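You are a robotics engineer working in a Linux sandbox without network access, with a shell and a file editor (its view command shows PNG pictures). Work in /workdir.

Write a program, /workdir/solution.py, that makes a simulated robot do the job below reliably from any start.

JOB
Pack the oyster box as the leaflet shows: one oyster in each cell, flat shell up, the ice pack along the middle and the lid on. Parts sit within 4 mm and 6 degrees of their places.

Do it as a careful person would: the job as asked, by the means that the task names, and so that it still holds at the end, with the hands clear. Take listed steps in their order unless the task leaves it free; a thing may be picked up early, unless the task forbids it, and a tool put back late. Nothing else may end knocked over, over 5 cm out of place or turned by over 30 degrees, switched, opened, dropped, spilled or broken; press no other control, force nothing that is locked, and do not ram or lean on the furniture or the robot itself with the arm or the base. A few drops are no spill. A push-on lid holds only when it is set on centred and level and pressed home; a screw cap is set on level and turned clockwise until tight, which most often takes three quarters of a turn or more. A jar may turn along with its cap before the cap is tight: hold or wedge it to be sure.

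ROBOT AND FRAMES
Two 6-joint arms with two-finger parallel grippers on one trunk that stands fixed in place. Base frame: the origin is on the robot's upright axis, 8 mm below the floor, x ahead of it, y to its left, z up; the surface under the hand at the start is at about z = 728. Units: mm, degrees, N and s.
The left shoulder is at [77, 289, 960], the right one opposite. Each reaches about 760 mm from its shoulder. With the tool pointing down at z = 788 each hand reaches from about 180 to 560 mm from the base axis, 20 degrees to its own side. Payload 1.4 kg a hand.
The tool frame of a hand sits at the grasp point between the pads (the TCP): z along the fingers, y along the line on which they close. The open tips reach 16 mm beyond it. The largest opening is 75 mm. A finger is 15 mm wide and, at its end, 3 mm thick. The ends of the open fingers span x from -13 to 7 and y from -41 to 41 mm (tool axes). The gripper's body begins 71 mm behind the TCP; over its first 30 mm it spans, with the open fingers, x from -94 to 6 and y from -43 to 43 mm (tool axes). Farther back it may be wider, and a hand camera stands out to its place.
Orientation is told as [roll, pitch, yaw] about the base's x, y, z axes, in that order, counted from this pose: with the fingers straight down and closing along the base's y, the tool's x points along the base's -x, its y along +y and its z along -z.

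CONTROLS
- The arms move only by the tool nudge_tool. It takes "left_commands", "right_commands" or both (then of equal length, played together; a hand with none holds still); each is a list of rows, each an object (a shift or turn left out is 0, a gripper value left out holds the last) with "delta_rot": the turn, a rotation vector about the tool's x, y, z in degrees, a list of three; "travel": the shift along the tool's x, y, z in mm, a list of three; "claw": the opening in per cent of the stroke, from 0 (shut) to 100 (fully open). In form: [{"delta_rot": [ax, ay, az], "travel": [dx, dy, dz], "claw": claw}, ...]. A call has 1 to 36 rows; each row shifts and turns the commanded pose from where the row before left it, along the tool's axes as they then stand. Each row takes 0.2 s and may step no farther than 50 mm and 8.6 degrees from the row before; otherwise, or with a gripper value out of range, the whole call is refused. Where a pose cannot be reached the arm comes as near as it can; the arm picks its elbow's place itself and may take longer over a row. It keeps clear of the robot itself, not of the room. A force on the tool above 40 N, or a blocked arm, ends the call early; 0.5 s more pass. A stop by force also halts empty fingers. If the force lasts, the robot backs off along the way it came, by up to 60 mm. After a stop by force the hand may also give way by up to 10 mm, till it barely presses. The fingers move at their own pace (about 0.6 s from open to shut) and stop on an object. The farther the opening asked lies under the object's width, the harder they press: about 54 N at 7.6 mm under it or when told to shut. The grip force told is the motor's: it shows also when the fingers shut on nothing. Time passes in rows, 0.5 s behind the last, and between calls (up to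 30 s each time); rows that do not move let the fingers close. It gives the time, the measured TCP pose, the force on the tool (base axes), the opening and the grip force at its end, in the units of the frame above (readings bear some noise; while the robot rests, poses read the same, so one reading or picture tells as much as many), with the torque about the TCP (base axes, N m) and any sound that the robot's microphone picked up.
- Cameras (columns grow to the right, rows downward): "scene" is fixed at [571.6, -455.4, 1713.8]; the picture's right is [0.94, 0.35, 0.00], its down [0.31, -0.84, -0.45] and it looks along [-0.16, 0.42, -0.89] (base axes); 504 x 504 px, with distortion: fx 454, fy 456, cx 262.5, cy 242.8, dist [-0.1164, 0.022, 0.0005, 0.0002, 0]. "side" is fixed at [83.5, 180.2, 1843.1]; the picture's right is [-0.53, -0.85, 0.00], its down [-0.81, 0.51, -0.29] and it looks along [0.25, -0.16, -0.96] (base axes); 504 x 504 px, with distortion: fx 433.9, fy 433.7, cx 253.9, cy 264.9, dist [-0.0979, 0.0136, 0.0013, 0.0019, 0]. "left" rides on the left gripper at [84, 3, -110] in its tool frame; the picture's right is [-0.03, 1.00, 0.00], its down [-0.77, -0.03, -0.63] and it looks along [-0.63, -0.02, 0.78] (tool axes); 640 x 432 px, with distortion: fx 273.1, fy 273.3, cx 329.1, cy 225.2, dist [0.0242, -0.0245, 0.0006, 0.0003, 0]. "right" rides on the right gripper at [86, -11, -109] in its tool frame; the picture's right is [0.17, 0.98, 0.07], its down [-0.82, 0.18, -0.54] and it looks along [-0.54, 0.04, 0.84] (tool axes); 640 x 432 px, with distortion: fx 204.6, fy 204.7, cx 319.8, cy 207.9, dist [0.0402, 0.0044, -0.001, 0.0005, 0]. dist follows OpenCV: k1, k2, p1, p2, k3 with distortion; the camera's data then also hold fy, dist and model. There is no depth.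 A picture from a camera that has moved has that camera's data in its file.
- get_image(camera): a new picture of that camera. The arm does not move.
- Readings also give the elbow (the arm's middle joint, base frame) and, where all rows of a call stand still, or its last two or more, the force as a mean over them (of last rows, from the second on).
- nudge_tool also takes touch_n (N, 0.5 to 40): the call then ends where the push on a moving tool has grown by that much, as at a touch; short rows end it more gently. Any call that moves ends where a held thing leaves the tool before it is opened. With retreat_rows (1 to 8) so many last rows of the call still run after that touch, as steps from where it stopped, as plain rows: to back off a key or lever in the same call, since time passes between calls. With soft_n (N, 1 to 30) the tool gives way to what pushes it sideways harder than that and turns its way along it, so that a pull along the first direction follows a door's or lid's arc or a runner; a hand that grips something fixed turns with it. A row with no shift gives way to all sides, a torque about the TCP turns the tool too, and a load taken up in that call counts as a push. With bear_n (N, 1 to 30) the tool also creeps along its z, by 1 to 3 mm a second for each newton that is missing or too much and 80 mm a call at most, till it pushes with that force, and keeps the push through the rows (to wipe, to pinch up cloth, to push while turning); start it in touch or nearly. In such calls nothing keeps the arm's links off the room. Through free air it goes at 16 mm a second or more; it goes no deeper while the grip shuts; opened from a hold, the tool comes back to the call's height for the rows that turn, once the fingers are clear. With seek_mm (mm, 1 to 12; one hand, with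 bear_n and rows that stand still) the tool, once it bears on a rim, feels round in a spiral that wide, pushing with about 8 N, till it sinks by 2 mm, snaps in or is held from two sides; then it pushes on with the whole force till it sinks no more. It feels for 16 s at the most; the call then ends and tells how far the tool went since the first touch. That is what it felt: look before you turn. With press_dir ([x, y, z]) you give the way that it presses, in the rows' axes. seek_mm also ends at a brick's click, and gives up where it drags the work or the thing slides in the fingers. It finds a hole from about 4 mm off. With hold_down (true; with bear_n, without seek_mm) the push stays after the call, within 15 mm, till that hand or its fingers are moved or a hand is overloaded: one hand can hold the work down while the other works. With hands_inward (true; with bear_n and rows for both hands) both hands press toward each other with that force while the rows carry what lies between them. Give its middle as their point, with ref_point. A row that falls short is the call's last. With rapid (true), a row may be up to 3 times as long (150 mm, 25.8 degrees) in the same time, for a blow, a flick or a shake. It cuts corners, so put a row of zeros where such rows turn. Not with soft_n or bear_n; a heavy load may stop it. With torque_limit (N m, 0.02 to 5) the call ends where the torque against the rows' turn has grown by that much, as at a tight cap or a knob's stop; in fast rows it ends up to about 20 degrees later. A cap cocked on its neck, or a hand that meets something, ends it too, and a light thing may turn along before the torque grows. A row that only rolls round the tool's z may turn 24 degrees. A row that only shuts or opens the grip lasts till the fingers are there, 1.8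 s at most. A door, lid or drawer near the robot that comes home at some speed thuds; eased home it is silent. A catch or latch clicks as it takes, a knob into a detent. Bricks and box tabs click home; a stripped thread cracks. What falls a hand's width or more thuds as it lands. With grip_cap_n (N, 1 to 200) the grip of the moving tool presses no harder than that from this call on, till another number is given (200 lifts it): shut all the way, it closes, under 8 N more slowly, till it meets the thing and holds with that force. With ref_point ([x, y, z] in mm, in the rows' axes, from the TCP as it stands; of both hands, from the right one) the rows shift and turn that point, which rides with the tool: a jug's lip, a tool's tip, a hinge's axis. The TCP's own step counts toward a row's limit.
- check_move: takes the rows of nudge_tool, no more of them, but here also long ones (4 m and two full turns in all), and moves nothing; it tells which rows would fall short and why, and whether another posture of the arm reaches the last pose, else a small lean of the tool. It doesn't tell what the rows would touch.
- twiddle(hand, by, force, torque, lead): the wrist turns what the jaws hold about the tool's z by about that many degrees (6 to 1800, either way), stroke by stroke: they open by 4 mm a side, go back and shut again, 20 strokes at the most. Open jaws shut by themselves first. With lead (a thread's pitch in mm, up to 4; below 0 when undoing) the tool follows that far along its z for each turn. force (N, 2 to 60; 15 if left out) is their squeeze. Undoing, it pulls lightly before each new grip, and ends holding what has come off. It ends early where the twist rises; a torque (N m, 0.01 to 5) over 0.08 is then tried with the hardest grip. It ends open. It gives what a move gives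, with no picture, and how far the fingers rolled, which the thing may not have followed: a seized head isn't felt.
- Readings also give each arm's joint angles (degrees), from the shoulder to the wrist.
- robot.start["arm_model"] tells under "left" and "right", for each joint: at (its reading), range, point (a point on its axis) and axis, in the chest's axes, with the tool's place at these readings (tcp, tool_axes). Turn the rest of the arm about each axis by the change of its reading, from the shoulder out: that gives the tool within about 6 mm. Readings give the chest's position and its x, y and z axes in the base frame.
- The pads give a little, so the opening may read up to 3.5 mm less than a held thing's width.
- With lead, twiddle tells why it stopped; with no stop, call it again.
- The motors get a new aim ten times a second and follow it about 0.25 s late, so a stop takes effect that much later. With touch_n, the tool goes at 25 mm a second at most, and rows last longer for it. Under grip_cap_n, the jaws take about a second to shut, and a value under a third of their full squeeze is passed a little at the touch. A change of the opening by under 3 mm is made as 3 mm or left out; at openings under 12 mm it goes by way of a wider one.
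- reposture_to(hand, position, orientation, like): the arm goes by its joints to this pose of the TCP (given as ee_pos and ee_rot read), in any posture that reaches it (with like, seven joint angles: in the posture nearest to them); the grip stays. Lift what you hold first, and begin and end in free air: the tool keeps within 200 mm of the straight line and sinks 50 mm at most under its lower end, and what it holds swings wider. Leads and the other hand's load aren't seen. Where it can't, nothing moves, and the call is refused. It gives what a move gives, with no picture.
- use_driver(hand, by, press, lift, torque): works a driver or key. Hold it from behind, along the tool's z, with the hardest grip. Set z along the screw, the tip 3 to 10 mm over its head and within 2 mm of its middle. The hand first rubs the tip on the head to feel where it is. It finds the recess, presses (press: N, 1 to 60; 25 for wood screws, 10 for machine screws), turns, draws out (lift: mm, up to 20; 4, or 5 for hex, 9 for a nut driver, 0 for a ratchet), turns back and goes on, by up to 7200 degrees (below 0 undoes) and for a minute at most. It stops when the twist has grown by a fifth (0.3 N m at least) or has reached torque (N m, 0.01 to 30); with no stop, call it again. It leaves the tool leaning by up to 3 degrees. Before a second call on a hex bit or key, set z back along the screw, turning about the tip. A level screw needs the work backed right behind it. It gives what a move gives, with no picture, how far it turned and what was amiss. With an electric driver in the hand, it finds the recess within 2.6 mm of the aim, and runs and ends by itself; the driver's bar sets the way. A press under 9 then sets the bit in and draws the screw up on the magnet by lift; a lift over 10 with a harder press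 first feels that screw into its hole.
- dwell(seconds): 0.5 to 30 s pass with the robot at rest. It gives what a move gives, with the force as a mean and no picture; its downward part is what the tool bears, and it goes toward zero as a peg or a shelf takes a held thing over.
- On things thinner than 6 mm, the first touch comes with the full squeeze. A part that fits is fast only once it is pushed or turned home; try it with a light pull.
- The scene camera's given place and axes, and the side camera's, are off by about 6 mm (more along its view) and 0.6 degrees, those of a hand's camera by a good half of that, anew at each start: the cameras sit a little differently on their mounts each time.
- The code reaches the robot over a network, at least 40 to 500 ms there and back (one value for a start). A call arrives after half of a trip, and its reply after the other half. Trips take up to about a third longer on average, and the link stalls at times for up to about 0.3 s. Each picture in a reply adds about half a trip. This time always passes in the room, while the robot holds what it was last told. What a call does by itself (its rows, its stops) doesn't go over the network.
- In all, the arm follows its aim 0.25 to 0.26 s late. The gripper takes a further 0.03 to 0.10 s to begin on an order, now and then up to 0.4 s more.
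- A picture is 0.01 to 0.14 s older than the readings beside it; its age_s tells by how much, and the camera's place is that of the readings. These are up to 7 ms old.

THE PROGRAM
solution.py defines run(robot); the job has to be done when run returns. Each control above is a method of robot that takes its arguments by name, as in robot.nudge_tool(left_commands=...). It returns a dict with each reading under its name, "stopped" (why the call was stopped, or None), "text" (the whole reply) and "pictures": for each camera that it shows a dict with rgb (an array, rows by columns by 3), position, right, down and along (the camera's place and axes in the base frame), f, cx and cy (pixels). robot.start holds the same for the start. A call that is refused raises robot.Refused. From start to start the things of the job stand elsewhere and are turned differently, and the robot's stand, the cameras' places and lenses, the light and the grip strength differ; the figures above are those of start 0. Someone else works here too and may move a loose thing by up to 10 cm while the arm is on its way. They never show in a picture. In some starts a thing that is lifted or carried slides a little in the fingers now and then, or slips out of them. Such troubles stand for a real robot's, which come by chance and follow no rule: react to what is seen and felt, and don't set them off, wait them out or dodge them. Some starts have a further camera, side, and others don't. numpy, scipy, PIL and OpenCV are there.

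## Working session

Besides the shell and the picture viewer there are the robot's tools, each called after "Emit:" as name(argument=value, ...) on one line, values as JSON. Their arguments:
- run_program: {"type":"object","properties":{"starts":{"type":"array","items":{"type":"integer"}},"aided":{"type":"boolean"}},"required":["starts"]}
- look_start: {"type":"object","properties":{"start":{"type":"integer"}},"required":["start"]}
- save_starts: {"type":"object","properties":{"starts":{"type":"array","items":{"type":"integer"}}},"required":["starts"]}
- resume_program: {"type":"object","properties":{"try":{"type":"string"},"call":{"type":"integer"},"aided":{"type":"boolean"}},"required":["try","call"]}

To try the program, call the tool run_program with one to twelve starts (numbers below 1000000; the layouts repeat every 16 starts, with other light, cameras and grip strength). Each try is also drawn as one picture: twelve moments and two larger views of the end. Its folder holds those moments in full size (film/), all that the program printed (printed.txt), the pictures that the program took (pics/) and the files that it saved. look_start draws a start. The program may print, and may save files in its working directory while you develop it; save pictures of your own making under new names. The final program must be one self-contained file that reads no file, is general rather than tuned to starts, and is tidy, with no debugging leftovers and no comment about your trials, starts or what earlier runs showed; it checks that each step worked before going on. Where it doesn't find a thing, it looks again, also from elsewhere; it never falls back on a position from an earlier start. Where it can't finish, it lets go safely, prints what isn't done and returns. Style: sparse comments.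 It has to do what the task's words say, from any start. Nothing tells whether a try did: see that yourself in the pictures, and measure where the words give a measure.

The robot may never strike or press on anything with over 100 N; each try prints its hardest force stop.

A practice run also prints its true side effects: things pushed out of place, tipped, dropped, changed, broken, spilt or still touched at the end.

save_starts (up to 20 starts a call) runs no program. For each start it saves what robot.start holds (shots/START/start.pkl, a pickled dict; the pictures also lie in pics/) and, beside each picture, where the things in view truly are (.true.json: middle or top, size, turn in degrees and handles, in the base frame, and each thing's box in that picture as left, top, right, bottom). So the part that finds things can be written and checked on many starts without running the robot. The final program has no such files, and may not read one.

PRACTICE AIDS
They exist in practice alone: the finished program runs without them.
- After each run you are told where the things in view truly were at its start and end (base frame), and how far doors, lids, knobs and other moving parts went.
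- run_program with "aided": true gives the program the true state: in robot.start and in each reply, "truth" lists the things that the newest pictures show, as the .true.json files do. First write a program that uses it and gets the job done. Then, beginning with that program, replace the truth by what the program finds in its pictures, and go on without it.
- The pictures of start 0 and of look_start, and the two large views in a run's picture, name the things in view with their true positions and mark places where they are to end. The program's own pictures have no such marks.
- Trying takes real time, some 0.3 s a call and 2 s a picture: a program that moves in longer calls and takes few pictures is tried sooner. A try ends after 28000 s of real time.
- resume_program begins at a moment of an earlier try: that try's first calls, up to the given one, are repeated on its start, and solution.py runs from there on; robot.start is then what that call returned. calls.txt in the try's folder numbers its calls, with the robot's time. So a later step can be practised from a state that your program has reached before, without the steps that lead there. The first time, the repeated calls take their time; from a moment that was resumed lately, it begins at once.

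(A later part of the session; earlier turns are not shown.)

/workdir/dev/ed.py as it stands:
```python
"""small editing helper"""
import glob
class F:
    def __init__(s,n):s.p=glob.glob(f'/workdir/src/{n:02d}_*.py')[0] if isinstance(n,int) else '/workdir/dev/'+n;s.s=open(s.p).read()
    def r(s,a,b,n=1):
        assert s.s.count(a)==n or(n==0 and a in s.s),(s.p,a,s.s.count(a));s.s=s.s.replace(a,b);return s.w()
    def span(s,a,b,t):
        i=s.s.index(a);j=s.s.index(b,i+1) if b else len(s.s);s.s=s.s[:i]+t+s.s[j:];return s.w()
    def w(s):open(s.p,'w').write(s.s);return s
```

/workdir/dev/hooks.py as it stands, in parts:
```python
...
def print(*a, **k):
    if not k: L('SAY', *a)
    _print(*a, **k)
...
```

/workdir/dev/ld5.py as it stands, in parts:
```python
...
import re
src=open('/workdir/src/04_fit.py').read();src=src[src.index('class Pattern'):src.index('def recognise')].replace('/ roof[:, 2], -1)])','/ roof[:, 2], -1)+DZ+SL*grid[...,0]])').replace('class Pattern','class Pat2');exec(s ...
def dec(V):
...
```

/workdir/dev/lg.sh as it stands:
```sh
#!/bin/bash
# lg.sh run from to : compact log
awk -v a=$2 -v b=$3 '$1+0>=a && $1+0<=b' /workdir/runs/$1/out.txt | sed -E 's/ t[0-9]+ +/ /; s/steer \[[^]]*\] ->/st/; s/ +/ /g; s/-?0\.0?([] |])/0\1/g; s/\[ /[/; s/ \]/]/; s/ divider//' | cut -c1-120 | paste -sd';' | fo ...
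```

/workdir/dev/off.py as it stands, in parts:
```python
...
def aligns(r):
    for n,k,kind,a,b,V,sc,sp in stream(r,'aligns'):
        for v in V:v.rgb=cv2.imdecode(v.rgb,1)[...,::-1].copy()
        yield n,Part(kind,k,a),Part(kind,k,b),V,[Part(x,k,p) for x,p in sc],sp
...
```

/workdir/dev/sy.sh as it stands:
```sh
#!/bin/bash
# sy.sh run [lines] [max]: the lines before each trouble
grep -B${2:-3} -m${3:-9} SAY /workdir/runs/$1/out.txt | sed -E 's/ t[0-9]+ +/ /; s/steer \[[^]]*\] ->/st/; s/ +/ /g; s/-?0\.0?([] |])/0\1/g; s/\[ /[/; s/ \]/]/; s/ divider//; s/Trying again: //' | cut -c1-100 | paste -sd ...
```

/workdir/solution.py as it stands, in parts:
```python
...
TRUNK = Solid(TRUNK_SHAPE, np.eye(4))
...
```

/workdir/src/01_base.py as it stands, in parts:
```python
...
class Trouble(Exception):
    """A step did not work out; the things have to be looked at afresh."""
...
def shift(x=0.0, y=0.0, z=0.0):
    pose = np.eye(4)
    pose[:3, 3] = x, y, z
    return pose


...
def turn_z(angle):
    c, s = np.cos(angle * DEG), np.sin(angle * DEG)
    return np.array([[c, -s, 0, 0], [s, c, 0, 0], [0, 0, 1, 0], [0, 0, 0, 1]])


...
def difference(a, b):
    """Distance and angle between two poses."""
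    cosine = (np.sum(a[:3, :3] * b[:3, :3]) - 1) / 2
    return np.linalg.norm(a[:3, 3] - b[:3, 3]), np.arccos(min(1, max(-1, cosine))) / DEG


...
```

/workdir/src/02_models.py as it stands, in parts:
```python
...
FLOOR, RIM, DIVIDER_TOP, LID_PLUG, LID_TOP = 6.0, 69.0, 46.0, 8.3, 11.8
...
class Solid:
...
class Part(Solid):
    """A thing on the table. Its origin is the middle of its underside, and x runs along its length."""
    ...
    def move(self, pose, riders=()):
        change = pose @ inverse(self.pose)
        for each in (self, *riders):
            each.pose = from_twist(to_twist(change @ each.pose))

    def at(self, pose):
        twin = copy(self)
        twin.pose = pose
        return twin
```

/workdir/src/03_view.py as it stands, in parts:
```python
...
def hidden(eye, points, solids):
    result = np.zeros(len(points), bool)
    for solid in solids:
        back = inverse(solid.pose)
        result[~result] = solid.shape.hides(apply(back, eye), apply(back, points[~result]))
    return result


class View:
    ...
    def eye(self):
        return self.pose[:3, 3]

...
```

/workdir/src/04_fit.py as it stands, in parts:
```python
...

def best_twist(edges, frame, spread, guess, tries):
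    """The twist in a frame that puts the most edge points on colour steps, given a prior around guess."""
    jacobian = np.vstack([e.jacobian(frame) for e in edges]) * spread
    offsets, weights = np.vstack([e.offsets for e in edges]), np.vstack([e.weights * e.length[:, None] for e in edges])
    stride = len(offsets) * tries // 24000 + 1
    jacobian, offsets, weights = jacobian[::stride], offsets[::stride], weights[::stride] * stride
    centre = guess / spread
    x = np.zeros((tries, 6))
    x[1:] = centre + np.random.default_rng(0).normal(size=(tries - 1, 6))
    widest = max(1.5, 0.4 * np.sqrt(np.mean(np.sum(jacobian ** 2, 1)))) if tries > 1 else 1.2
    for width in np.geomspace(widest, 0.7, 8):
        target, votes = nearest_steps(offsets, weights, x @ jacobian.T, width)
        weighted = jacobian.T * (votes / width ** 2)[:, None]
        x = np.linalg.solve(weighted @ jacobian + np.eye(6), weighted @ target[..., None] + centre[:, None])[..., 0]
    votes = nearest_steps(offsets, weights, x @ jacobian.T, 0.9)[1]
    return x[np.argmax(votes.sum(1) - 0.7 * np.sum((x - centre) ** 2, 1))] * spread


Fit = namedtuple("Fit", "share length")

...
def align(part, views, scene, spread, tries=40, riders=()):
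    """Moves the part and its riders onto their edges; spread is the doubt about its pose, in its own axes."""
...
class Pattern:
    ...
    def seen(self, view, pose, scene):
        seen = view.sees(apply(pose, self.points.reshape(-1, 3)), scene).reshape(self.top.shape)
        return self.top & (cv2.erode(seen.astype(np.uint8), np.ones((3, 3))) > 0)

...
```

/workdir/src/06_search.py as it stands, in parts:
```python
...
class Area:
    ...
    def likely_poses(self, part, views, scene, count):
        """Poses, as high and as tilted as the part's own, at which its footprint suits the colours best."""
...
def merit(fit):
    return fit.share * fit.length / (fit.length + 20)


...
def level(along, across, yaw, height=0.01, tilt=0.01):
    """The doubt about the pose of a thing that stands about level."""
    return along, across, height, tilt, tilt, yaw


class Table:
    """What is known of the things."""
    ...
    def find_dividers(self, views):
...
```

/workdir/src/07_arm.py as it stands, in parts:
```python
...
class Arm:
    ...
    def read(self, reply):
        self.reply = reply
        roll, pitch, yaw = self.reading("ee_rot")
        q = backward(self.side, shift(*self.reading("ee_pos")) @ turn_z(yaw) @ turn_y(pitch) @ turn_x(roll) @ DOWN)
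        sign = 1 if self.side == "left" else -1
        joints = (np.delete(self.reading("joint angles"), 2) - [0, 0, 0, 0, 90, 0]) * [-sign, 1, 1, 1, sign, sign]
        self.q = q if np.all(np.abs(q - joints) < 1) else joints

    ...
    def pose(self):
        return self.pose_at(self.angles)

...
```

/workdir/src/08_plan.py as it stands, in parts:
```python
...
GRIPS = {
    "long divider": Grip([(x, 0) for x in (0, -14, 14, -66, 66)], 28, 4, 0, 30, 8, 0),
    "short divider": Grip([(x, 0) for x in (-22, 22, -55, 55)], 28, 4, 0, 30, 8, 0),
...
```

```bash
cd /workdir/dev; grep -n "TRUNK" ../src/*.py | cut -c1-170; ls old; diff -r old/src_023 ../src | head -60
```

```text
../src/02_models.py:41:TRUNK_SHAPE = Shape([cuboid((-130, 160), 440, (790, 868)), rod((-50, 0, 868), (-50, 0, 1800), 40)]
../src/08_plan.py:48:    return min(Solid(shape, pose).clearance(TRUNK, enough + 14) for shape in (hand_shape(STROKE), arm.camera_shape)) - 14
../src/08_plan.py:55:        for other in scene + [TRUNK] * (k > 1):
../src/08_plan.py:146:            screens = self.table.parts + self.other(arm).solids()[:5] + [TRUNK]
../src/09_job.py:32:        self.to_box, self.origin, self.place = anchor is not TRUNK, leg.part.pose, inverse(anchor.pose) @ leg.goal
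../src/09_job.py:36:        self.anchor, self.to_box, self.place, self.lean, self.watcher = TRUNK, False, self.origin, np.eye(4), None
../src/09_job.py:75:        view.mask([arm.solids()[3], TRUNK] + self.planner.other(arm).solids()[:5])
../src/09_job.py:389:            self.errand = Errand(leg, box if self.planner.in_box(leg.goal) else TRUNK)
01_base.py
02_models.py
03_view.py
04_fit.py
src_016
src_017b
src_020
src_021
src_022
src_023
diff -r old/src_023/08_plan.py ../src/08_plan.py
20d19
< TRUNK = Solid(TRUNK_SHAPE, np.eye(4))
```

```bash
cd /workdir/dev; sed -n 41,43p ../src/02_models.py; python3 - <<'E'
from ed import F
f=F(2)
i=f.s.index("TRUNK_SHAPE = ");j=f.s.index("\n",f.s.index("\n",i)+1)+1
t=f.s[i:j];print(t)
f.s=f.s[:i]+f.s[j:]
a,b=t.rstrip("\n").split("\n")
f.s+="\n\n"+a.replace("TRUNK_SHAPE = ","TRUNK = Solid(")+"\n"+b+", np.eye(4))\n";f.w()
f=F(6)
f.r("            seen[seen] = ~hidden(view.eye, points[seen] + beyond * (points[seen] - view.eye), screens)","            seen[seen] = ~hidden(view.eye, points[seen] + beyond * (points[seen] - view.eye), [*screens, TRUNK])")
f.r("colours = np.nan_to_num(colours - 0.5).astype(np.float32)","colours = np.nan_to_num(colours - 0.5, nan=-0.25).astype(np.float32)")
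f.r("likely_poses(group, views, self.parts, 2)","likely_poses(group, views, self.parts, 3)")
f.r("likely_poses(lid, views, [], 2)","likely_poses(lid, views, [], 3)")
f.r("likely_poses(part, views, self.parts, 12)","likely_poses(part, views, self.parts, 14)")
f.r('''    def find_dividers(self, views):
''','''    def find_dividers(self, views):
        """The three dividers and their block. The long one may stand beside the block."""
''')
f.r('''    def find_oysters(self''','''    def add_dividers(self, views):
        self.parts += self.find_dividers(views)
        for part in self.parts[-4:]:
            if merit(align(part, views, self.parts, level(5, 2, 1))) < 0.55 and part.kind != "block":
                raise Trouble(f"the {part.kind} was not found")

    def find_oysters(self''')
F(9).r('''        table.parts += table.find_dividers(views)
        for part in table.parts[-4:]:
            align(part, views, table.parts, level(5, 2, 1))
''','''        table.add_dividers(views)
''')
E
tail -4 ../src/02_models.py; sed -n 34,46p ../src/02_models.py
sed -i 's/^    for VV,s in((W,sc),(V,sc+T\[.oyster.\])):/    for VV,s in ((W,sc),(V,sc+T["oyster"])) if r in("023_start61","023_start44") else ():/' t_rank.py
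export OMP_NUM_THREADS=1 OPENBLAS_NUM_THREADS=1; (timeout 560 python3 t_rank.py 0 > /tmp/r0 2>&1 &  timeout 560 python3 t_rank.py 1 > /tmp/r1 2>&1; wait); cat /tmp/r0 /tmp/r1 | sed 's/_start/_/g'
```

```text
TRUNK_SHAPE = Shape([cuboid((-130, 160), 440, (790, 868)), rod((-50, 0, 868), (-50, 0, 1800), 40)]
                    + mirrored([rod((60, 300, 868), (60, 300, 990), 50)], 1), 25)
TOP_SHAPE = Shape([cuboid((0, 1400), 1200, (-100, 0))], 2000)
TRUNK_SHAPE = Shape([cuboid((-130, 160), 440, (790, 868)), rod((-50, 0, 868), (-50, 0, 1800), 40)]
                    + mirrored([rod((60, 300, 868), (60, 300, 990), 50)], 1), 25)



TRUNK = Solid(Shape([cuboid((-130, 160), 440, (790, 868)), rod((-50, 0, 868), (-50, 0, 1800), 40)]
                    + mirrored([rod((60, 300, 868), (60, 300, 990), 50)], 1), 25), np.eye(4))
    return Shape([rod((-44, 0, -122), lens + (10, 0, -12), 9), cuboid(17, 16, 17) + lens + (8, 0, -11)], 8)


UPPER_ARM_SHAPE = Shape([rod((0, 0, 0), (0, 0, 264), 34), rod((0, -45, 264), (0, 45, 264), 36)], 12)
FOREARM_SHAPE = Shape([rod((0, 0, 0), (70, 0, 60), 38), rod((50, 0, 60), (275, 0, 60), 34)], 12)
WRIST_SHAPE = Shape([rod((0, -36, 0), (0, 36, 0), 31), rod((0, 0, 0), (65, 0, -50), 30),
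                     rod((30, 0, -74), (92, 0, -74), 31)], 12)
TOP_SHAPE = Shape([cuboid((0, 1400), 1200, (-100, 0))], 2000)

FLOOR, RIM, DIVIDER_TOP, LID_PLUG, LID_TOP = 6.0, 69.0, 46.0, 8.3, 11.8
BLOCK_PLATE, BLOCK_PITCH, ICE_LEVEL, PAN_RIM = 8.0, 35.6, 10.3, 19.0
CELLS = [(x, y) for x in (-83, 0, 83) for y in (-52, 52)]

017_33 0 0 0 0 0 5; 017_37 0 0 0 0 0 5; 017_43 0 0 0 0 0 5; 018_38 0 0 0 0 0 5; 018_42 0 0 0 0 0 5; 019_38 0 0 0 0 0 5; 020_38 0 0 0 0 0 5; 020_43 0 0 0 0 0 5; 020_46 0 0 0 0 0 5; 021_44 0 0 0 0 0 5; 021_49 0 0 0 0 0 6; 021_52 0 0 0 0 0 5; 022_53 0 0 0 0 0 5; 022_55 0 0 0 0 0 5; 022_57 0 0 0 0 0 5; 023_42 0 0 0 0 0 5; 023_54 0 0 0 0 0 5; 023_61 0 0 0 0 99 5 326/0.92 327/0.93; x022_42 0 0 0 0 0 5; 017_36 0 0 0 0 0 5; 017_39 0 0 0 0 0 5; 017_45 0 0 0 0 0 5; 018_39 0 0 0 0 0 5; 018_43 0 0 0 0 0 5; 019_42 0 0 0 0 0 5; 020_42 0 0 0 0 0 5; 020_44 0 0 0 0 0 5; 020_47 0 0 0 0 0 5; 021_48 0 0 0 0 0 5; 021_51 0 0 0 0 0 5; 022_44 0 0 0 0 0 5; 022_54 0 0 0 0 0 5; 022_56 0 0 0 0 0 5; 022_58 0 0 0 0 0 5; 023_44 0 0 0 0 0 5 18/0.63 1/0.92; 023_60 0 0 0 0 0 5; 023_62 0 0 0 0 0 5; 
```

```bash
cd /workdir/dev; ./lg.sh 023_start62 90 115; echo; echo; ./lg.sh 023_start62 179 262
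```

```text
90 st [-0.6 0.3 0.5|0.1 0.1 -0.1];90 PUT long;96 align#3 box 0.91 562 [0.5 0.1 0 0.2 -0.2 0.1];96 align#4 long 0.93 278 [0.3 -0.1 0.1 -0.3 0.2 -0.4];96 align#5 long 0.93 278 [0 0 0 0 0 0];97 st [-0.6 1.6 -0.2|0.2 0.2 0];98 st [-0.4 0.8 0.5|-0.1 0.1 0];99 st [-3.1 -0.3 0.3|-0.1 0.7 -0.2];100 st [-2.1 -1.2 -0.8|0 0.5 -0.4];100 height 48.7;102 align#6 box 0.91 572 [2.1 1.3 -3.7 0.1 0 -0.1];102 align#7 long 0.94 271 [2.8 0.1 2. -0.1 -0.1 0];102 align#8 long 0.94 271 [0.1 0 0.1 0 -0.1 0];103 st [0.5 1.5 -0.5|0.4 0 -0.1];104 wiggled [-0.2 -1.1 0.2|0 0.1 -0.4];106 align#9 box 0.87 573 [-3.1 0 -0.6 -0.3 0.6 -0.5];106 align#10 long 0.98 242 [-1.6 0 0 0 -0.7 0.1];106 align#11 long 0.98 243 [-0.4 0 0 0 0 0];107 wiggled [1.0 0.2 3.5|0.2 -0.1 -0.1];107 height 1.5;109 press [0 0 -8.] moved [-0.6 -0.2 -0.2|0 0 0];111 align#12 box 0.88 565 [-0.3 0.2 -0.6 -0.2 0.5 -0.1];111 align#13 long 0.96 221 [-0.1 0.3 0 0.1 -0.6 0.1];111 align#14 long 0.96 221 [-0.4 0 0 0 0 0];111 RELEASE [0.2 -0.5 1.5 0.1 -0.7 0.1];112 gap 28.1 -> 28.3 F 0;113 st [-0.9 -0.2 -0.9|0.1 0.1 -0.1];114 st [1.0 0.2 -0.3|0.4 -0.4 0.2];115 gap 75.0 -> 74.5 F 0;115 ck;115 MISFIT 0.00 long [0 0 0 0 0 0];115 ck;115 GRIP left short [635. 381. 730] x23 p5 r8 to [419. 77. 728.]


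179 align#34 block 0.94 319 [0.7 0.2 -0.4 0 0 0];179 ck;179 MISFIT 0.00 short [0 0 0 0 0 0];179 GRIP left short [620 341. 730] x23 p0 r4 to [484. 129. 728.];181 align#35 short 0.99 194 [1.4 -1.6 0 0 0 0.2];182 st [0.7 -1.1 2.5|0.1 -0.5 -0.3];183 align#36 short 0.99 390 [-0.2 0.5 0.3 0 0 0];184 st [2.3 -0.7 5.3|0 -0.5 0];185 st [1.2 -1.4 0.4|0 -0.3 0];186 st [1.5 -0.8 3.0|0.3 -0.3 0];187 st [-1.8 0.5 2.9|0.5 0.5 0];188 st [0.2 -0.3 -0.6|0.3 -0.1 0];189 gap 0 -> 3.4 F 52;190 st [3.3 -1.5 5.5|-0.2 -0.9 0.1];190 PUT short;195 align#37 box 0.38 1160 [-10.6 1.9 0.7 -0.1 0.1 0.3];195 SAY Trying again: the box is not where it was.;195 ck;195 RECOVER short;199 SEARCH box [410 73. 722.] 0.55 1218;203 SEARCH box [413. 69. 722.] 0.69 2347;207 SEARCH box [413. 69. 722.] 0.69 3472;207 LOCATED box [452. 102. 722.];211 SEARCH box [413. 70 722.] 0.77 1182;215 SEARCH box [414. 70 722.] 0.76 2230;219 SEARCH box [414. 70 722.] 0.80 3321;219 LOCATED box [414. 70 722.];219 ck;219 PUT short;225 align#38 box 0.93 1227 [5.5 -0.2 -0.1 -0.1 0 -0.3];225 align#39 short 0.64 270 [-0.6 0.6 -2.8 -1.1 -1.6 -0.9];225 align#40 short 0.92 288 [5. 0.1 -11.7 -0.2 -7.7 -0.3];226 st [0.3 -1.0 0.2|0.2 -0.3 0.1];227 st [-0.8 0.3 -2.2|0.6 0 -0.4];228 st [1.3 -0.9 0.9|-0.5 0.1 0.2];229 st [3.4 -2.7 8.7|0.1 -1.7 -0.2];229 height 58.3;229 SAY Trying again: the short caught on something.;229 ck;229 RECOVER short;230 st [0.2 1.2 -3.9|0.2 0.2 0.1];235 SEARCH box [417. 75. 722.] 0.92 1138;235 LOCATED box [417. 75. 722.];235 ck;235 PUT short;242 align#41 box 0.93 1140 [-0.7 -1. -0.5 -0.4 0 0];242 align#42 short 0.93 250 [-0.1 0.1 -0.3 0.1 -1.4 0.1];242 align#43 short 0.93 250 [0 0 0 0 0 0];243 st [3.8 -3.1 5.6|-0.7 -1.0 -0.2];244 st [0.4 0 -0.5|0.2 -0.2 0.2];245 st [1.1 -1.2 -1.2|0 0.2 -0.1];246 st [-0.4 1.2 -1.6|-0.7 0.4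 0.1];247 st [3.1 -1.1 9.3|-0.5 -1.5 0.1];247 height 58.9;247 SAY Trying again: the short caught on something.;247 ck;247 RECOVER short;248 st [-0.8 0.6 0.2|0 -0.3 -0.1];252 SEARCH box [417. 74. 722.] 0.95 1211;252 LOCATED box [417. 74. 722.];252 ck;252 PUT short;258 align#44 box 0.91 1158 [0.4 -1.4 -0.8 -0.4 0 -0.1];258 align#45 short 0.94 260 [-0.3 -0.1 0.9 -0.2 0.7 -0.1];258 align#46 short 0.94 260 [0 0 0 0 0 0];259 st [-0.8 0.1 -1.9|-0.4 0.6 0];260 st [1.4 -0.9 1.5|-0.7 -0.3 0];261 st [0.3 0.1 -1.0|0.2 0.3 -0.2];262 st [3.5 -2.0 8.9|-0.5 -1.1 0.1];262 height 58.5;262 SAY Trying again: the short caught on something.;262 ck;262 RECOVER short
```

```bash
cd /workdir/dev; export OMP_NUM_THREADS=1; cat tr.py al.py; python3 tr.py 023_start62 189 300 "oyster box" "short divider" | cut -c1-260 | head -24; python3 al.py 400 023_62:42,45; ./lg.sh 023_start62 267 315
```

```text
from off import *
r=sys.argv[1];a,b=int(sys.argv[2]),int(sys.argv[3]);last={}
for n,T in stream(r,'truth'):
    if a<=n<=b:
        o=[]
        for t in T:
            if any(w in t['name'] for w in sys.argv[4:]):
                s='%s%s y%.0f z%s'%(t['name'][:9],[round(x) for x in t['centre']],t['yaw'],[round(x) for x in t['foot_top_z']])
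                if s not in last:o.append(s)
                last[s]=1
        if o:print(n,' | '.join(o).replace(', ',','))
from off import *
n0=int(sys.argv[1]);ims=[]
for arg in sys.argv[2:]:
  r,N=arg.split(':');N=list(map(int,N.split(',')))
  for n,a,b,V,sc,sp in aligns(r.replace('_','_start')):
    if n in N:
        for v in V:
            im=crop(v,b,sc+[b],n0,1.15);cv2.putText(im,str(n),(3,14),0,.5,(0,255,255),1);ims.append(im)
mont(ims,'/workdir/v/a.png',min(len(ims),max(1,1300//n0)))
192 oyster bo[418,75,758] y-134 z[723,793] | short div[390,44,748] y136 z[728,769] | short div[490,122,827] y129 z[789,864]
222 short div[442,95,813] y135 z[779,847]
232 short div[389,44,748] y136 z[728,769] | short div[457,98,823] y136 z[790,855]
239 short div[448,104,826] y136 z[797,856]
250 short div[457,99,827] y136 z[794,860]
255 short div[444,105,826] y136 z[797,855]
257 short div[445,105,826] y136 z[796,855]
265 short div[462,96,825] y136 z[791,860]
270 short div[451,102,822] y136 z[792,853]
279 short div[457,96,804] y136 z[772,835]
283 short div[461,95,831] y136 z[795,868]
288 short div[449,102,826] y136 z[795,858]
300 short div[457,98,828] y136 z[793,862]
267 SEARCH box [418. 74. 722.] 0.95 1104;267 LOCATED box [418. 74. 722.];267 ck;267 PUT short;273 align#47 box 0.94 1168 [0 -0.5 -0.4 -0.1 0 0.1];273 align#48 short 0.96 253 [0.3 0 -0.9 0.1 -0.1 0];273 align#49 short 0.96 253 [0 0 0 0 0 0];274 st [-1.8 -0.4 -3.1|-0.2 0.9 -0.1];275 st [1.1 -0.2 -1.1|-0.2 0.1 -0.2];276 st [1.9 -0.8 0.5|-0.7 -0.6 0];277 st [-0.4 -0.3 -2.8|0.4 0.5 0.1];278 st [2.6 -3.2 7.6|-0.6 -1.3 -0.1];278 height 57.1;280 align#50 box 0.94 1171 [-0.5 -0.1 -0.4 0 0 -0.1];280 align#51 short 0.96 251 [0.9 -0.1 -0.7 -0.1 -0.5 0.1];280 align#52 short 0.96 251 [0 0 0 0 0 0];280 SAY Trying again: one end of the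 short caught on the rim.;280 ck;280 RECOVER short;281 st [-0.2 0.4 0.7|0.4 -0.1 -0.1];285 SEARCH box [417. 74. 722.] 0.93 1040;285 LOCATED box [417. 74. 722.];285 ck;285 PUT short;292 align#53 box 0.94 1187 [0.2 -0.7 -0.2 -0.2 0 -0.2];292 align#54 short 0.96 244 [0.3 0.1 1.1 0.1 -0.4 0];292 align#55 short 0.96 244 [0 0 0 0 0 0];293 st [0.7 -1.2 -2.0|-0.4 0.3 0.1];294 st [-0.2 0.2 0.2|-0.4 0.2 0.1];295 st [0.3 0.4 -0.9|-0.4 0.4 0.3];296 st [-1.3 2.0 -0.4|0.3 0.4 0.2];297 st [1.5 -1.1 9.0|-0.4 -0.9 0];297 height 58.6;297 SAY Trying again: the short caught on something.;297 ck;297 RECOVER short;298 st [0.2 -0.2 2.0|0.1 -0.4 -0.2];302 SEARCH box [418. 74. 722.] 0.93 1209;302 LOCATED box [418. 74. 722.];302 ck;302 PUT short;308 align#56 box 0.94 1233 [0.3 0.4 -0.2 0 0.1 0];308 align#57 short 0.95 299 [-0.2 0.1 -1.2 0.2 0.5 0.1];308 align#58 short 0.95 299 [0 0 0 0 0 0];309 st [4.0 -1.9 5.1|-0.5 -0.8 0];310 st [2.1 0 -0.6|-0.3 -0.3 0.1];311 st [3.5 -2.8 8.3|0.1 -1.9 0];311 height 57.9;311 SAY Trying again: the short caught on something.;311 ck;311 RECOVER short;312 st [0.2 0.6 1.3|0 -0.3 0]
```

View /workdir/v/a.png

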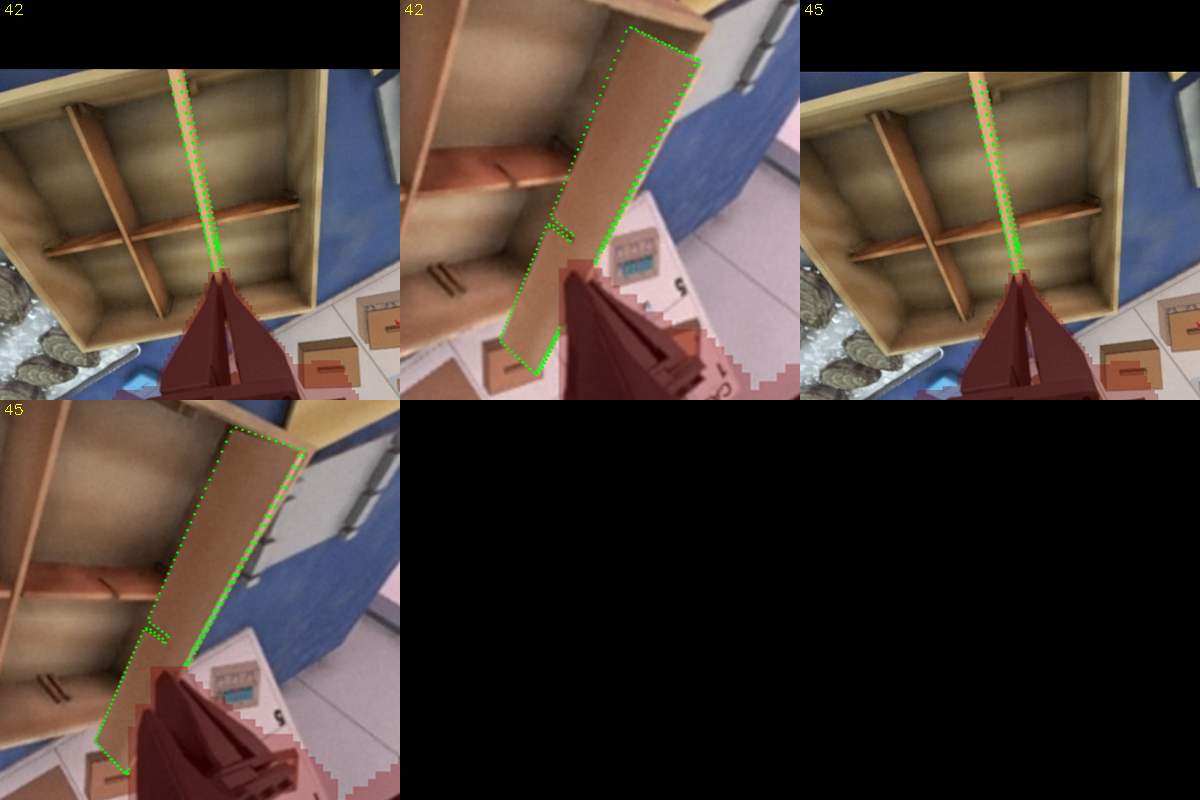

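```bash
cd /workdir/dev; ./sy.sh 023_start54 7 3; echo; ./sy.sh 023_start54 4 9 | tail -3; echo; ./sy.sh 023_start60 9 1; echo; ./sy.sh 023_start42 3 1; ls ../runs/023_start54/pics | sed -n 60,64p; cat t_drop.py | head -30
```

```text
148 st [-1.0 -0.1 -1.9|0 0 0];149 st [-0.9 1.0 0.1|0.2 -0.2 0.1];150 gap 75.0 -> 74.8 F 0;150 ck;150 MISFIT 0.00 short [0 0 0 0 0 0];150 GRIP left short [608. 400 718.] x20 p10 r0 to [397. 137. 715.];153 align#29 short 0.98 193 [-0.3 8.1 -0.2 0 0 1.];153 SAY the left arm does not reach there.
169 LOCATED block [576. 407. 710];173 SEARCH short [617. 399. 718.] 0.86 394;173 LOCATED short [617. 399. 718.];179 SEARCH block [577. 407. 710] 0.69 580;187 SEARCH block [577. 407. 710] 0.69 1070;193 SEARCH block [576. 407. 710] 0.69 1883;193 LOCATED block [576. 407. 710];193 SAY the block was not found.
210 SEARCH short [616. 399. 718.] 0.80 362;214 SEARCH short [617. 400 718.] 0.81 790;214 LOCATED short [617. 400 718.];220 SEARCH block [578. 408. 710] 0.69 607;226 SEARCH block [578. 406. 710] 0.63 1338;230 SEARCH block [578. 407. 710] 0.64 2010;230 LOCATED block [576. 407. 710];230 SAY the block was not found.

464 gap 0 -> 46.5 F 54;465 st [-0.9 0.4 1.2|0.2 -0.4 0];465 PUT oyster;466 TEXT stopped in row 10 (left hand): the held thing left the tool; the commanded pose is now the ;467 SAY the left arm was stopped: stopped in row 10 (left hand): the held thing left the tool; the c
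542 MISFIT 0.36 oyster [-1.4 0.3 -0.3 0.1 0.1 -0.5];542 MISFIT 0.51 oyster [-2. -0.3 -0.3 0 0 -1.5];542 GRIP right oyster [339. -151. 738.] x-7 p5 r0 to [ 300 -140 720];545 align#142 oyster 0.56 62 [0.6 0.3 0 0 0 -1.1];545 SAY the oyster is not where it was.
631 gap 0 -> 46.2 F 56;632 st [0 -0.2 -0.3|0.1 0.2 0];632 PUT oyster;634 align#177 box 0.56 888 [1.3 5.5 -0.2 -0.3 0 -0.4];634 SAY the box is not where it was.

137 align#21 short 0.96 168 [0 0 -0.7 -0.1 -0.3 0];137 align#22 short 0.96 168 [0 0 0 0 0 0];138 st [-1.0 0.3 -1.4|0.2 0.1 -0.2];139 wiggled [8.1 0.9 4.9|0.3 -2.1 -0.1];141 align#23 box 0.96 957 [-1.2 -7.1 -0.5 0 -0.2 -1.1];141 align#24 short 0.96 149 [-0.1 -0.1 0 -0.1 0.2 0];141 align#25 short 0.96 149 [0 0 0 0 0 0];142 wiggled [6.3 1.0 24.2|0.1 -1.6 0.3];142 height 22.2;142 SAY the short caught on something.

259 MISFIT 0.25 oyster [-0.9 0.5 -0.1 0 0 -0.5];259 GRIP right oyster [408. -262. 732.] x-7 p-5 r0 to [446. -1. 727.];261 align#74 oyster 0.12 52 [2.2 -2.4 0 0 0 -0.5];261 SAY the oyster is not where it was.
075_left.png
078_left.json
078_left.png
080_left.json
080_left.png
from off import *
r='017_start45';j=ck(r,488);tb=j.table;lid=tb.the('lid')
A={n:(a,V) for n,a,b,V,sc,sp in aligns(r) if 177<=n<=183 and a.kind=='lid'}
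for n,(a,V) in A.items():
    lid.pose=tb.lacking(lid).set_down(lid,A[177][0].pose);t=time.time()
    tw,fit=tb.search(lid,[],V);print(n,len(V),to_twist(lid.pose),to_twist(tw.pose),tw.middle,fit,'%.1f s'%(time.time()-t))
```

```bash
cd /workdir/dev; export OMP_NUM_THREADS=1; diff -rq old/src_023 ../src; ./lg.sh 023_start54 112 128; echo; python3 tr.py 023_start54 100 275 "divider block" "short divider" | cut -c1-220 | head; ./lg.sh 023_start54 230 285; echo; python3 tr.py 023_start54 560 660 "oyster box"; ./lg.sh 023_start54 600 646; cat ../runs/023_start54/pics/078_left.json | head -c 600; grep -n "get_image" ../runs/023_start54/calls.txt | sed -n 55,58p
```

```text
Files old/src_023/02_models.py and ../src/02_models.py differ
Files old/src_023/06_search.py and ../src/06_search.py differ
Files old/src_023/08_plan.py and ../src/08_plan.py differ
Files old/src_023/09_job.py and ../src/09_job.py differ
112 st [-1.7 0.7 0.2|0 -0.1 0];113 st [-1.1 1.0 0.7|0.1 -0.4 -0.1];114 gap 75.0 -> 75.0 F 0;114 ck;114 MISFIT 0.00 long [0 0 0 0 0 0];114 ck;114 GRIP left short [575. 407. 718.] x-20 p-10 r-4 to [471. 146. 716.];117 align#15 short 0.99 167 [-1.3 1.6 0 0 0 0.2];118 st [-1.2 -1.6 0.8|0.2 0.2 0];119 align#16 short 0.99 343 [-0.4 0.3 0.1 0 0 0];120 st [-0.5 -0.9 -4.5|0.4 0.5 0.1];121 st [0.9 1.3 9.2|1.1 -0.3 0];122 st [-0.4 -0.9 0.1|0.3 0.2 0];123 gap 0 -> 3.0 F 55;124 st [-0.3 -1.6 -3.7|0 0.2 0.1];124 PUT short

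100 short div[575,408,737] y78 z[719,756] | short div[608,401,737] y78 z[719,756] | divider b[576,408,721] y-102 z[712,731]
127 short div[468,148,807] y-82 z[788,827] | short div[614,400,738] y79 z[719,756] | divider b[580,407,721] y-101 z[712,731]
135 short div[472,149,779] y-83 z[759,798]
140 short div[470,147,756] y-83 z[737,775]
145 short div[470,147,735] y-83 z[716,753]
230 SEARCH block [578. 407. 710] 0.64 2010;230 LOCATED block [576. 407. 710];230 SAY Trying again: the block was not found.;230 ck;230 RECOVER short;236 SEARCH block [582. 406. 710] 0.80 558;242 SEARCH block [577. 405. 710] 0.63 1342;246 SEARCH block [575. 407. 710] 0.67 2076;246 LOCATED block [576. 407. 710];250 SEARCH short [616. 400 718.] 0.84 435;254 SEARCH short [616. 399. 718.] 0.82 846;254 LOCATED short [616. 399. 718.];260 SEARCH block [576. 406. 710] 0.73 537;266 SEARCH block [575. 407. 710] 0.74 1239;270 SEARCH block [575. 407. 710] 0.73 1976;270 LOCATED block [575. 407. 710];270 ck;270 MISFIT 0.00 short [0 0 0 0 0 0];270 GRIP left short [615. 398. 718.] x20 p0 r4 to [397. 137. 715.];272 align#30 short 0.97 173 [-2.2 -1. 0 0 0 0.3];273 st [1.4 -0.7 0.5|0 -0.4 0.1];274 align#31 short 0.72 347 [0 0 -0.1 0 0 0];275 st [0 0.5 0.3|0.4 -0.2 -0.2];276 gap 0 -> 2.5 F 55;277 st [7.4 0.7 15.9|0 -1.9 0.3];277 PUT short;282 align#32 box 0.94 909 [-0.8 0.1 -0.1 -0.1 -0.4 0.3];282 align#33 short 0.85 196 [2.3 -1.3 -4.6 -0.4 -3.1 1.];282 align#34 short 0.94 203 [-0.1 -0.5 -4. 0.1 1.4 -0.2];283 st [-0.2 0.6 1.6|0 -0.1 -0.1];284 st [-1.7 0 -1.6|0 0.5 0.2];285 st [0.5 5.5 -0.6|1.0 0.3 0]

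561 oyster bo[434,140,743] y-173 z[712,775]
616 oyster bo[433,140,743] y-173 z[712,775]
623 oyster bo[426,131,743] y-174 z[712,775]
600 align#161 box 0.94 549 [-1. 0 -0.9 -0.3 0.2 0];600 align#162 oyster 1.52 100 [-0.5 0.2 -0.1 0 -0.2 -0.9];600 align#163 oyster 1.52 100 [0.6 0 0.2 -0.1 -0.3 0];601 st [-2.1 0.5 -2.4|-0.9 -0.1 -0.2];602 st [-3.0 1.8 2.8|0.4 -0.2 0.2];603 st [-1.2 1.3 1.4|-0.6 -0.5 0.1];604 st [-1.1 5.4 3.9|0.7 -0.4 0.4];605 st [0.7 5.4 6.0|0.9 -0.7 0.2];605 height 1.0;606 align#164 box 0.91 493 [0.6 -0.3 -0.6 0.1 0.3 0.3];606 align#165 oyster 1.45 100 [1.3 -0.2 0.4 0.1 -0.4 0.8];606 align#166 oyster 1.46 100 [2.4 0.1 1. 0.1 -0.4 -0.2];607 st [-3.7 3.7 3.0|0.5 0 0.6];608 st [-2.2 2.2 2.2|0.3 0.1 0.2];609 st [-1.3 1.4 1.9|0.1 -0.5 0.4];610 st [0 2.8 2.7|-0.2 -1.0 0.2];610 height 1.2;611 align#167 box 0.92 509 [-0.4 2.4 -1.6 0 -0.1 -0.3];611 align#168 oyster 1.47 100 [-0.6 0.3 -0.1 0 0.3 -1.];611 align#169 oyster 1.48 100 [-1.6 -0.1 -0.7 -0.1 0.2 0];612 st [1.5 2.4 5.1|0.2 -0.2 -0.2];613 st [-0.9 -1.5 -3.4|-0.2 0.1 -0.1];614 st [0.6 0.6 0.9|0.1 -0.1 0];615 st [1.3 0.9 1.7|-0.1 0 -0.1];615 height 0.2;616 align#170 box 0.90 498 [-0.2 -0.3 -1. 0 -0.1 0.1];616 align#171 oyster 0.88 15 [3.6 -0.4 -1.6 0 -0.4 -0.1];616 align#172 oyster 0.80 16 [2.7 -0.1 -4.8 -0.1 5.6 0];616 RELEASE [0.1 0.8 -0.4 0 -0.2 -0.1];617 gap 51.6 -> 48.0 F 0;618 gap 54.7 -> 48.5 F 0;619 gap 48.5 -> 48.5 F 0;620 st [0.9 0.7 6.0|-0.1 -0.7 0];621 st [0.8 3.2 6.7|0.6 -0.6 0.3];622 gap 75.0 -> 74.5 F 0;623 align#173 box 0.74 703 [-8.4 0.6 -0.2 0 0.2 -1.2];623 align#174 oyster 0.89 50 [4.6 -0.6 -0.1 0 0.1 -3.8];623 ck;623 MISFIT 0.54 oyster [2. 0.7 -0.2 -0.1 -0.2 -0.1];623 MISFIT 0.36 oyster [-1.4 0.3 -0.3 0.1 0.1 -0.5];623 MISFIT 1.19 oyster [4.8 0.2 -0.1 0 0.1 -3.9];623 MISFIT 0.51 oyster [-2. -0.3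 -0.3 0 0 -1.5];623 MISFIT 0.37 oyster [-1.3 -0.6 -0.3 0 0.1 -1.1];623 GRIP left oyster [344. 176. 716.] x-7 p-10 r-4 to [343. 180 716.];627 align#175 oyster 1.81 100 [8.2 3.7 -0.1 0 0 1.6];628 st [1.9 1.4 0.6|-0.2 -0.4 -0.1];629 align#176 oyster 1.68 100 [-0.3 -0.2 -0.1 0 0 -0.3];630 st [0.1 1.4 -0.2|0 0 0];631 gap 0 -> 46.2 F 56;632 st [0 -0.2 -0.3|0.1 0.2 0];632 PUT oyster;634 align#177 box 0.56 888 [1.3 5.5 -0.2 -0.3 0 -0.4];634 SAY Trying again: the box is not where it was.;634 ck;634 RECOVER oyster;638 SEARCH box [428. 130 710] 0.97 1330;638 LOCATED box [428. 130 710];638 ck;638 PUT oyster;641 align#178 box 0.94 862 [-0.1 -0.4 -0.4 -0.2 0.1 0.1];641 align#179 oyster 1.82 100 [0.2 -1.5 -0.4 0.4 0 0.2];641 align#180 oyster 1.82 100 [0.9 -0.2 -0.7 0.1 -0.5 0.1];641 lean [0 0] 0.5;642 st [-0.4 0 2.2|0.3 0.1 0];643 st [1.7 -0.3 -0.2|0.3 -0.3 0.1];643 height 13.8;644 align#181 box 0.93 669 [0.2 0.2 -0.2 -0.2 0.6 -0.1];644 align#182 oyster 1.80 100 [0.4 0.1 -0.3 0.1 -0.3 -0.1];644 align#183 oyster 1.80 100 [1.8 -0.3 -1.3 0.2 -0.9 0.1];645 st [1.5 -0.8 -0.8|0.2 -0.9 0];646 st [-1.5 0.3 -0.4|0.5 -0.1 0]
{"position": [481.6, 562.0, 880.3], "right": [0.9994, 0.0151, 0.034], "down": [-0.0249, -0.4085, 0.9124], "along": [0.0277, -0.9127, -0.4079], "f": 255.0, "cx": 312.7, "cy": 227.1, "fy": 255.4, "dist": [0.0413, -0.0135, 0.0007, -0.0001, 0], "model": "radial", "age_s": 0.038}136:136 426.5 s get_image
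140:140 439.2 s get_image
141:141 439.8 s get_image
145:145 449.6 s get_image
```

```bash
cd /workdir/dev; export OMP_NUM_THREADS=1 OPENBLAS_NUM_THREADS=1; cat > t_cap.py <<'E'
from off import *
import off,inspect
cases=[]
for r in('023_start62','023_start54','023_start42','022_start55'):
    L=[c for c in aligns(r) if c[1].kind=='box']
    cases+=L[::max(1,len(L)//7)][:7]
src=open('/workdir/src/04_fit.py').read();bt=src[src.index('def best_twist'):src.index('Fit = namedtuple')]
def setw(txt):exec(txt,off.__dict__)
tb=Table()
def trial(name,passes,tries,sp):
    rng=np.random.default_rng(1);ok=[];t=time.time()
    for n,a,b,V,sc,_ in cases:
        tb.scale=b.scale
        ref=copy(b);align(ref,V,sc,level(1,1,.3,.5,.1),1)
        for d in(5,8,11,14):
            an=rng.uniform(0,6.3);p=ref.at(ref.pose@shift(d*np.cos(an),d*np.sin(an))@turn_z(rng.normal()*1))
            for _ in range(passes):f=off.align(p,V,sc,sp,tries)
            ok.append(difference(p.pose,ref.pose)[0]<2.5)
    print(name,np.mean(np.reshape(ok,(-1,4)),0),'%.2f s'%((time.time()-t)/len(ok)),flush=True)
sp=level(4,4,.8,1.8,.2)
if sys.argv[1]=='0':
    trial('now',1,40,sp);trial('twice',2,40,sp);trial('150',1,150,sp)
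else:
    setw(bt.replace('0.4 * np.sqrt','0.25 * np.sqrt'));trial('narrow',1,40,sp);trial('narrow150',1,150,sp)
    setw(bt.replace('centre + np.random','centre + 1.6 * np.random'));trial('spread',1,40,sp);trial('spread twice',2,40,sp)
E
(timeout 560 python3 t_cap.py 0 > /tmp/r0 2>&1 &  timeout 560 python3 t_cap.py 1 > /tmp/r1 2>&1; wait); cat /tmp/r0 /tmp/r1
```

```text
now [0.75 0.54 0.46 0.07] 0.06 s
twice [0.79 0.75 0.86 0.57] 0.12 s
150 [0.82 0.75 0.71 0.25] 0.07 s
narrow [0.79 0.54 0.46 0.04] 0.06 s
narrow150 [0.82 0.75 0.71 0.18] 0.07 s
spread [0.75 0.79 0.57 0.39] 0.06 s
spread twice [0.75 0.75 0.79 0.75] 0.12 s
```

```bash
cd /workdir/dev; export OMP_NUM_THREADS=1 OPENBLAS_NUM_THREADS=1; cat > t_cap.py <<'E'
from off import *
import off
cases=[]
for r in('023_start62','023_start54','023_start42','022_start55'):
    L=[c for c in aligns(r) if c[1].kind=='box']
    cases+=L[::max(1,len(L)//8)][:8]
src=open('/workdir/src/04_fit.py').read();bt=src[src.index('def best_twist'):src.index('Fit = namedtuple')]
def setw(txt):exec(txt,off.__dict__)
def riders(b,V,sc):
    R=[]
    for k,x,yaw in(('long divider',0,0),('short divider',-41,90),('short divider',41,90)):
        p=Part(k,b.scale,b.pose@shift(x*b.scale,0,FLOOR*b.scale)@turn_z(yaw))
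        if any(q.kind==k and np.linalg.norm(q.pose[:2,3]-b.pose[:2,3])>150 for q in sc) and k[0]=='l':continue
        if sum('divider' in q.kind for q in sc)==0 or(k[0]=='l' and not any(q.kind==k for q in sc)):R.append(p)
    return R
def trial(name,passes,tries,sp):
    rng=np.random.default_rng(1);ok=[];t=time.time();bad=0
    for n,a,b,V,sc,_ in cases:
        ref=copy(b);R=riders(b,V,sc);f0=align(ref,V,sc,level(1,1,.3,.5,.1),1,R)
        for d in(2,5,8,11,14):
            an=rng.uniform(0,6.3);p=copy(ref);Q=[copy(q) for q in R];p.move(ref.pose@shift(d*np.cos(an),d*np.sin(an))@turn_z(rng.normal()*.7),Q)
            f=off.align(p,V,sc,sp,tries,Q)
            for _ in range(passes-1):
                p2=copy(p);Q2=[copy(q) for q in Q];f2=off.align(p2,V,sc,np.multiply(sp,(1.5,1.5,1,1,1,1.5)),150,Q2)
                if f2.share>f.share+.03:p,Q,f=p2,Q2,f2
            ok.append(np.linalg.norm((p.pose-ref.pose)[:2,3])<2.5);bad+=(not ok[-1])and f.share>.62
    print(name,np.mean(np.reshape(ok,(-1,5)),0),'accepted wrong',bad,'%.2f s'%((time.time()-t)/len(ok)),flush=True)
sp=level(4,4,.8,1.8,.2)
if sys.argv[1]=='0':
    trial('now',1,40,sp);trial('150',1,150,sp);trial('400',1,400,sp);trial('twice',2,40,sp);trial('150 twice',2,150,sp)
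else:
    setw(bt.replace('centre + np.random','centre + 1.4 * np.random'));trial('spread150',1,150,sp);trial('spread twice',2,150,sp)
    setw(bt.replace('centre + np.random','centre + 1.4 * np.random').replace('24000','80000'));trial('big 200',1,200,sp);trial('big twice',2,200,sp)
E
(timeout 560 python3 t_cap.py 0 > /tmp/r0 2>&1 &  timeout 560 python3 t_cap.py 1 > /tmp/r1 2>&1; wait); cat /tmp/r0 /tmp/r1
```

```text
now [0.94 0.94 0.81 0.38 0.03] accepted wrong 49 0.11 s
150 [0.94 0.94 0.94 0.88 0.06] accepted wrong 35 0.12 s
400 [0.94 0.91 0.94 0.91 0.34] accepted wrong 25 0.11 s
twice [0.94 0.94 0.91 0.88 0.81] accepted wrong 13 0.21 s
150 twice [0.94 0.94 0.94 0.94 0.81] accepted wrong 11 0.21 s
spread150 [0.94 0.94 0.94 0.94 0.5 ] accepted wrong 20 0.11 s
spread twice [0.94 0.94 0.94 0.94 0.84] accepted wrong 10 0.21 s
big 200 [0.94 0.94 0.94 0.88 0.5 ] accepted wrong 21 0.14 s
big twice [0.94 0.94 0.94 0.94 0.88] accepted wrong 9 0.28 s
```

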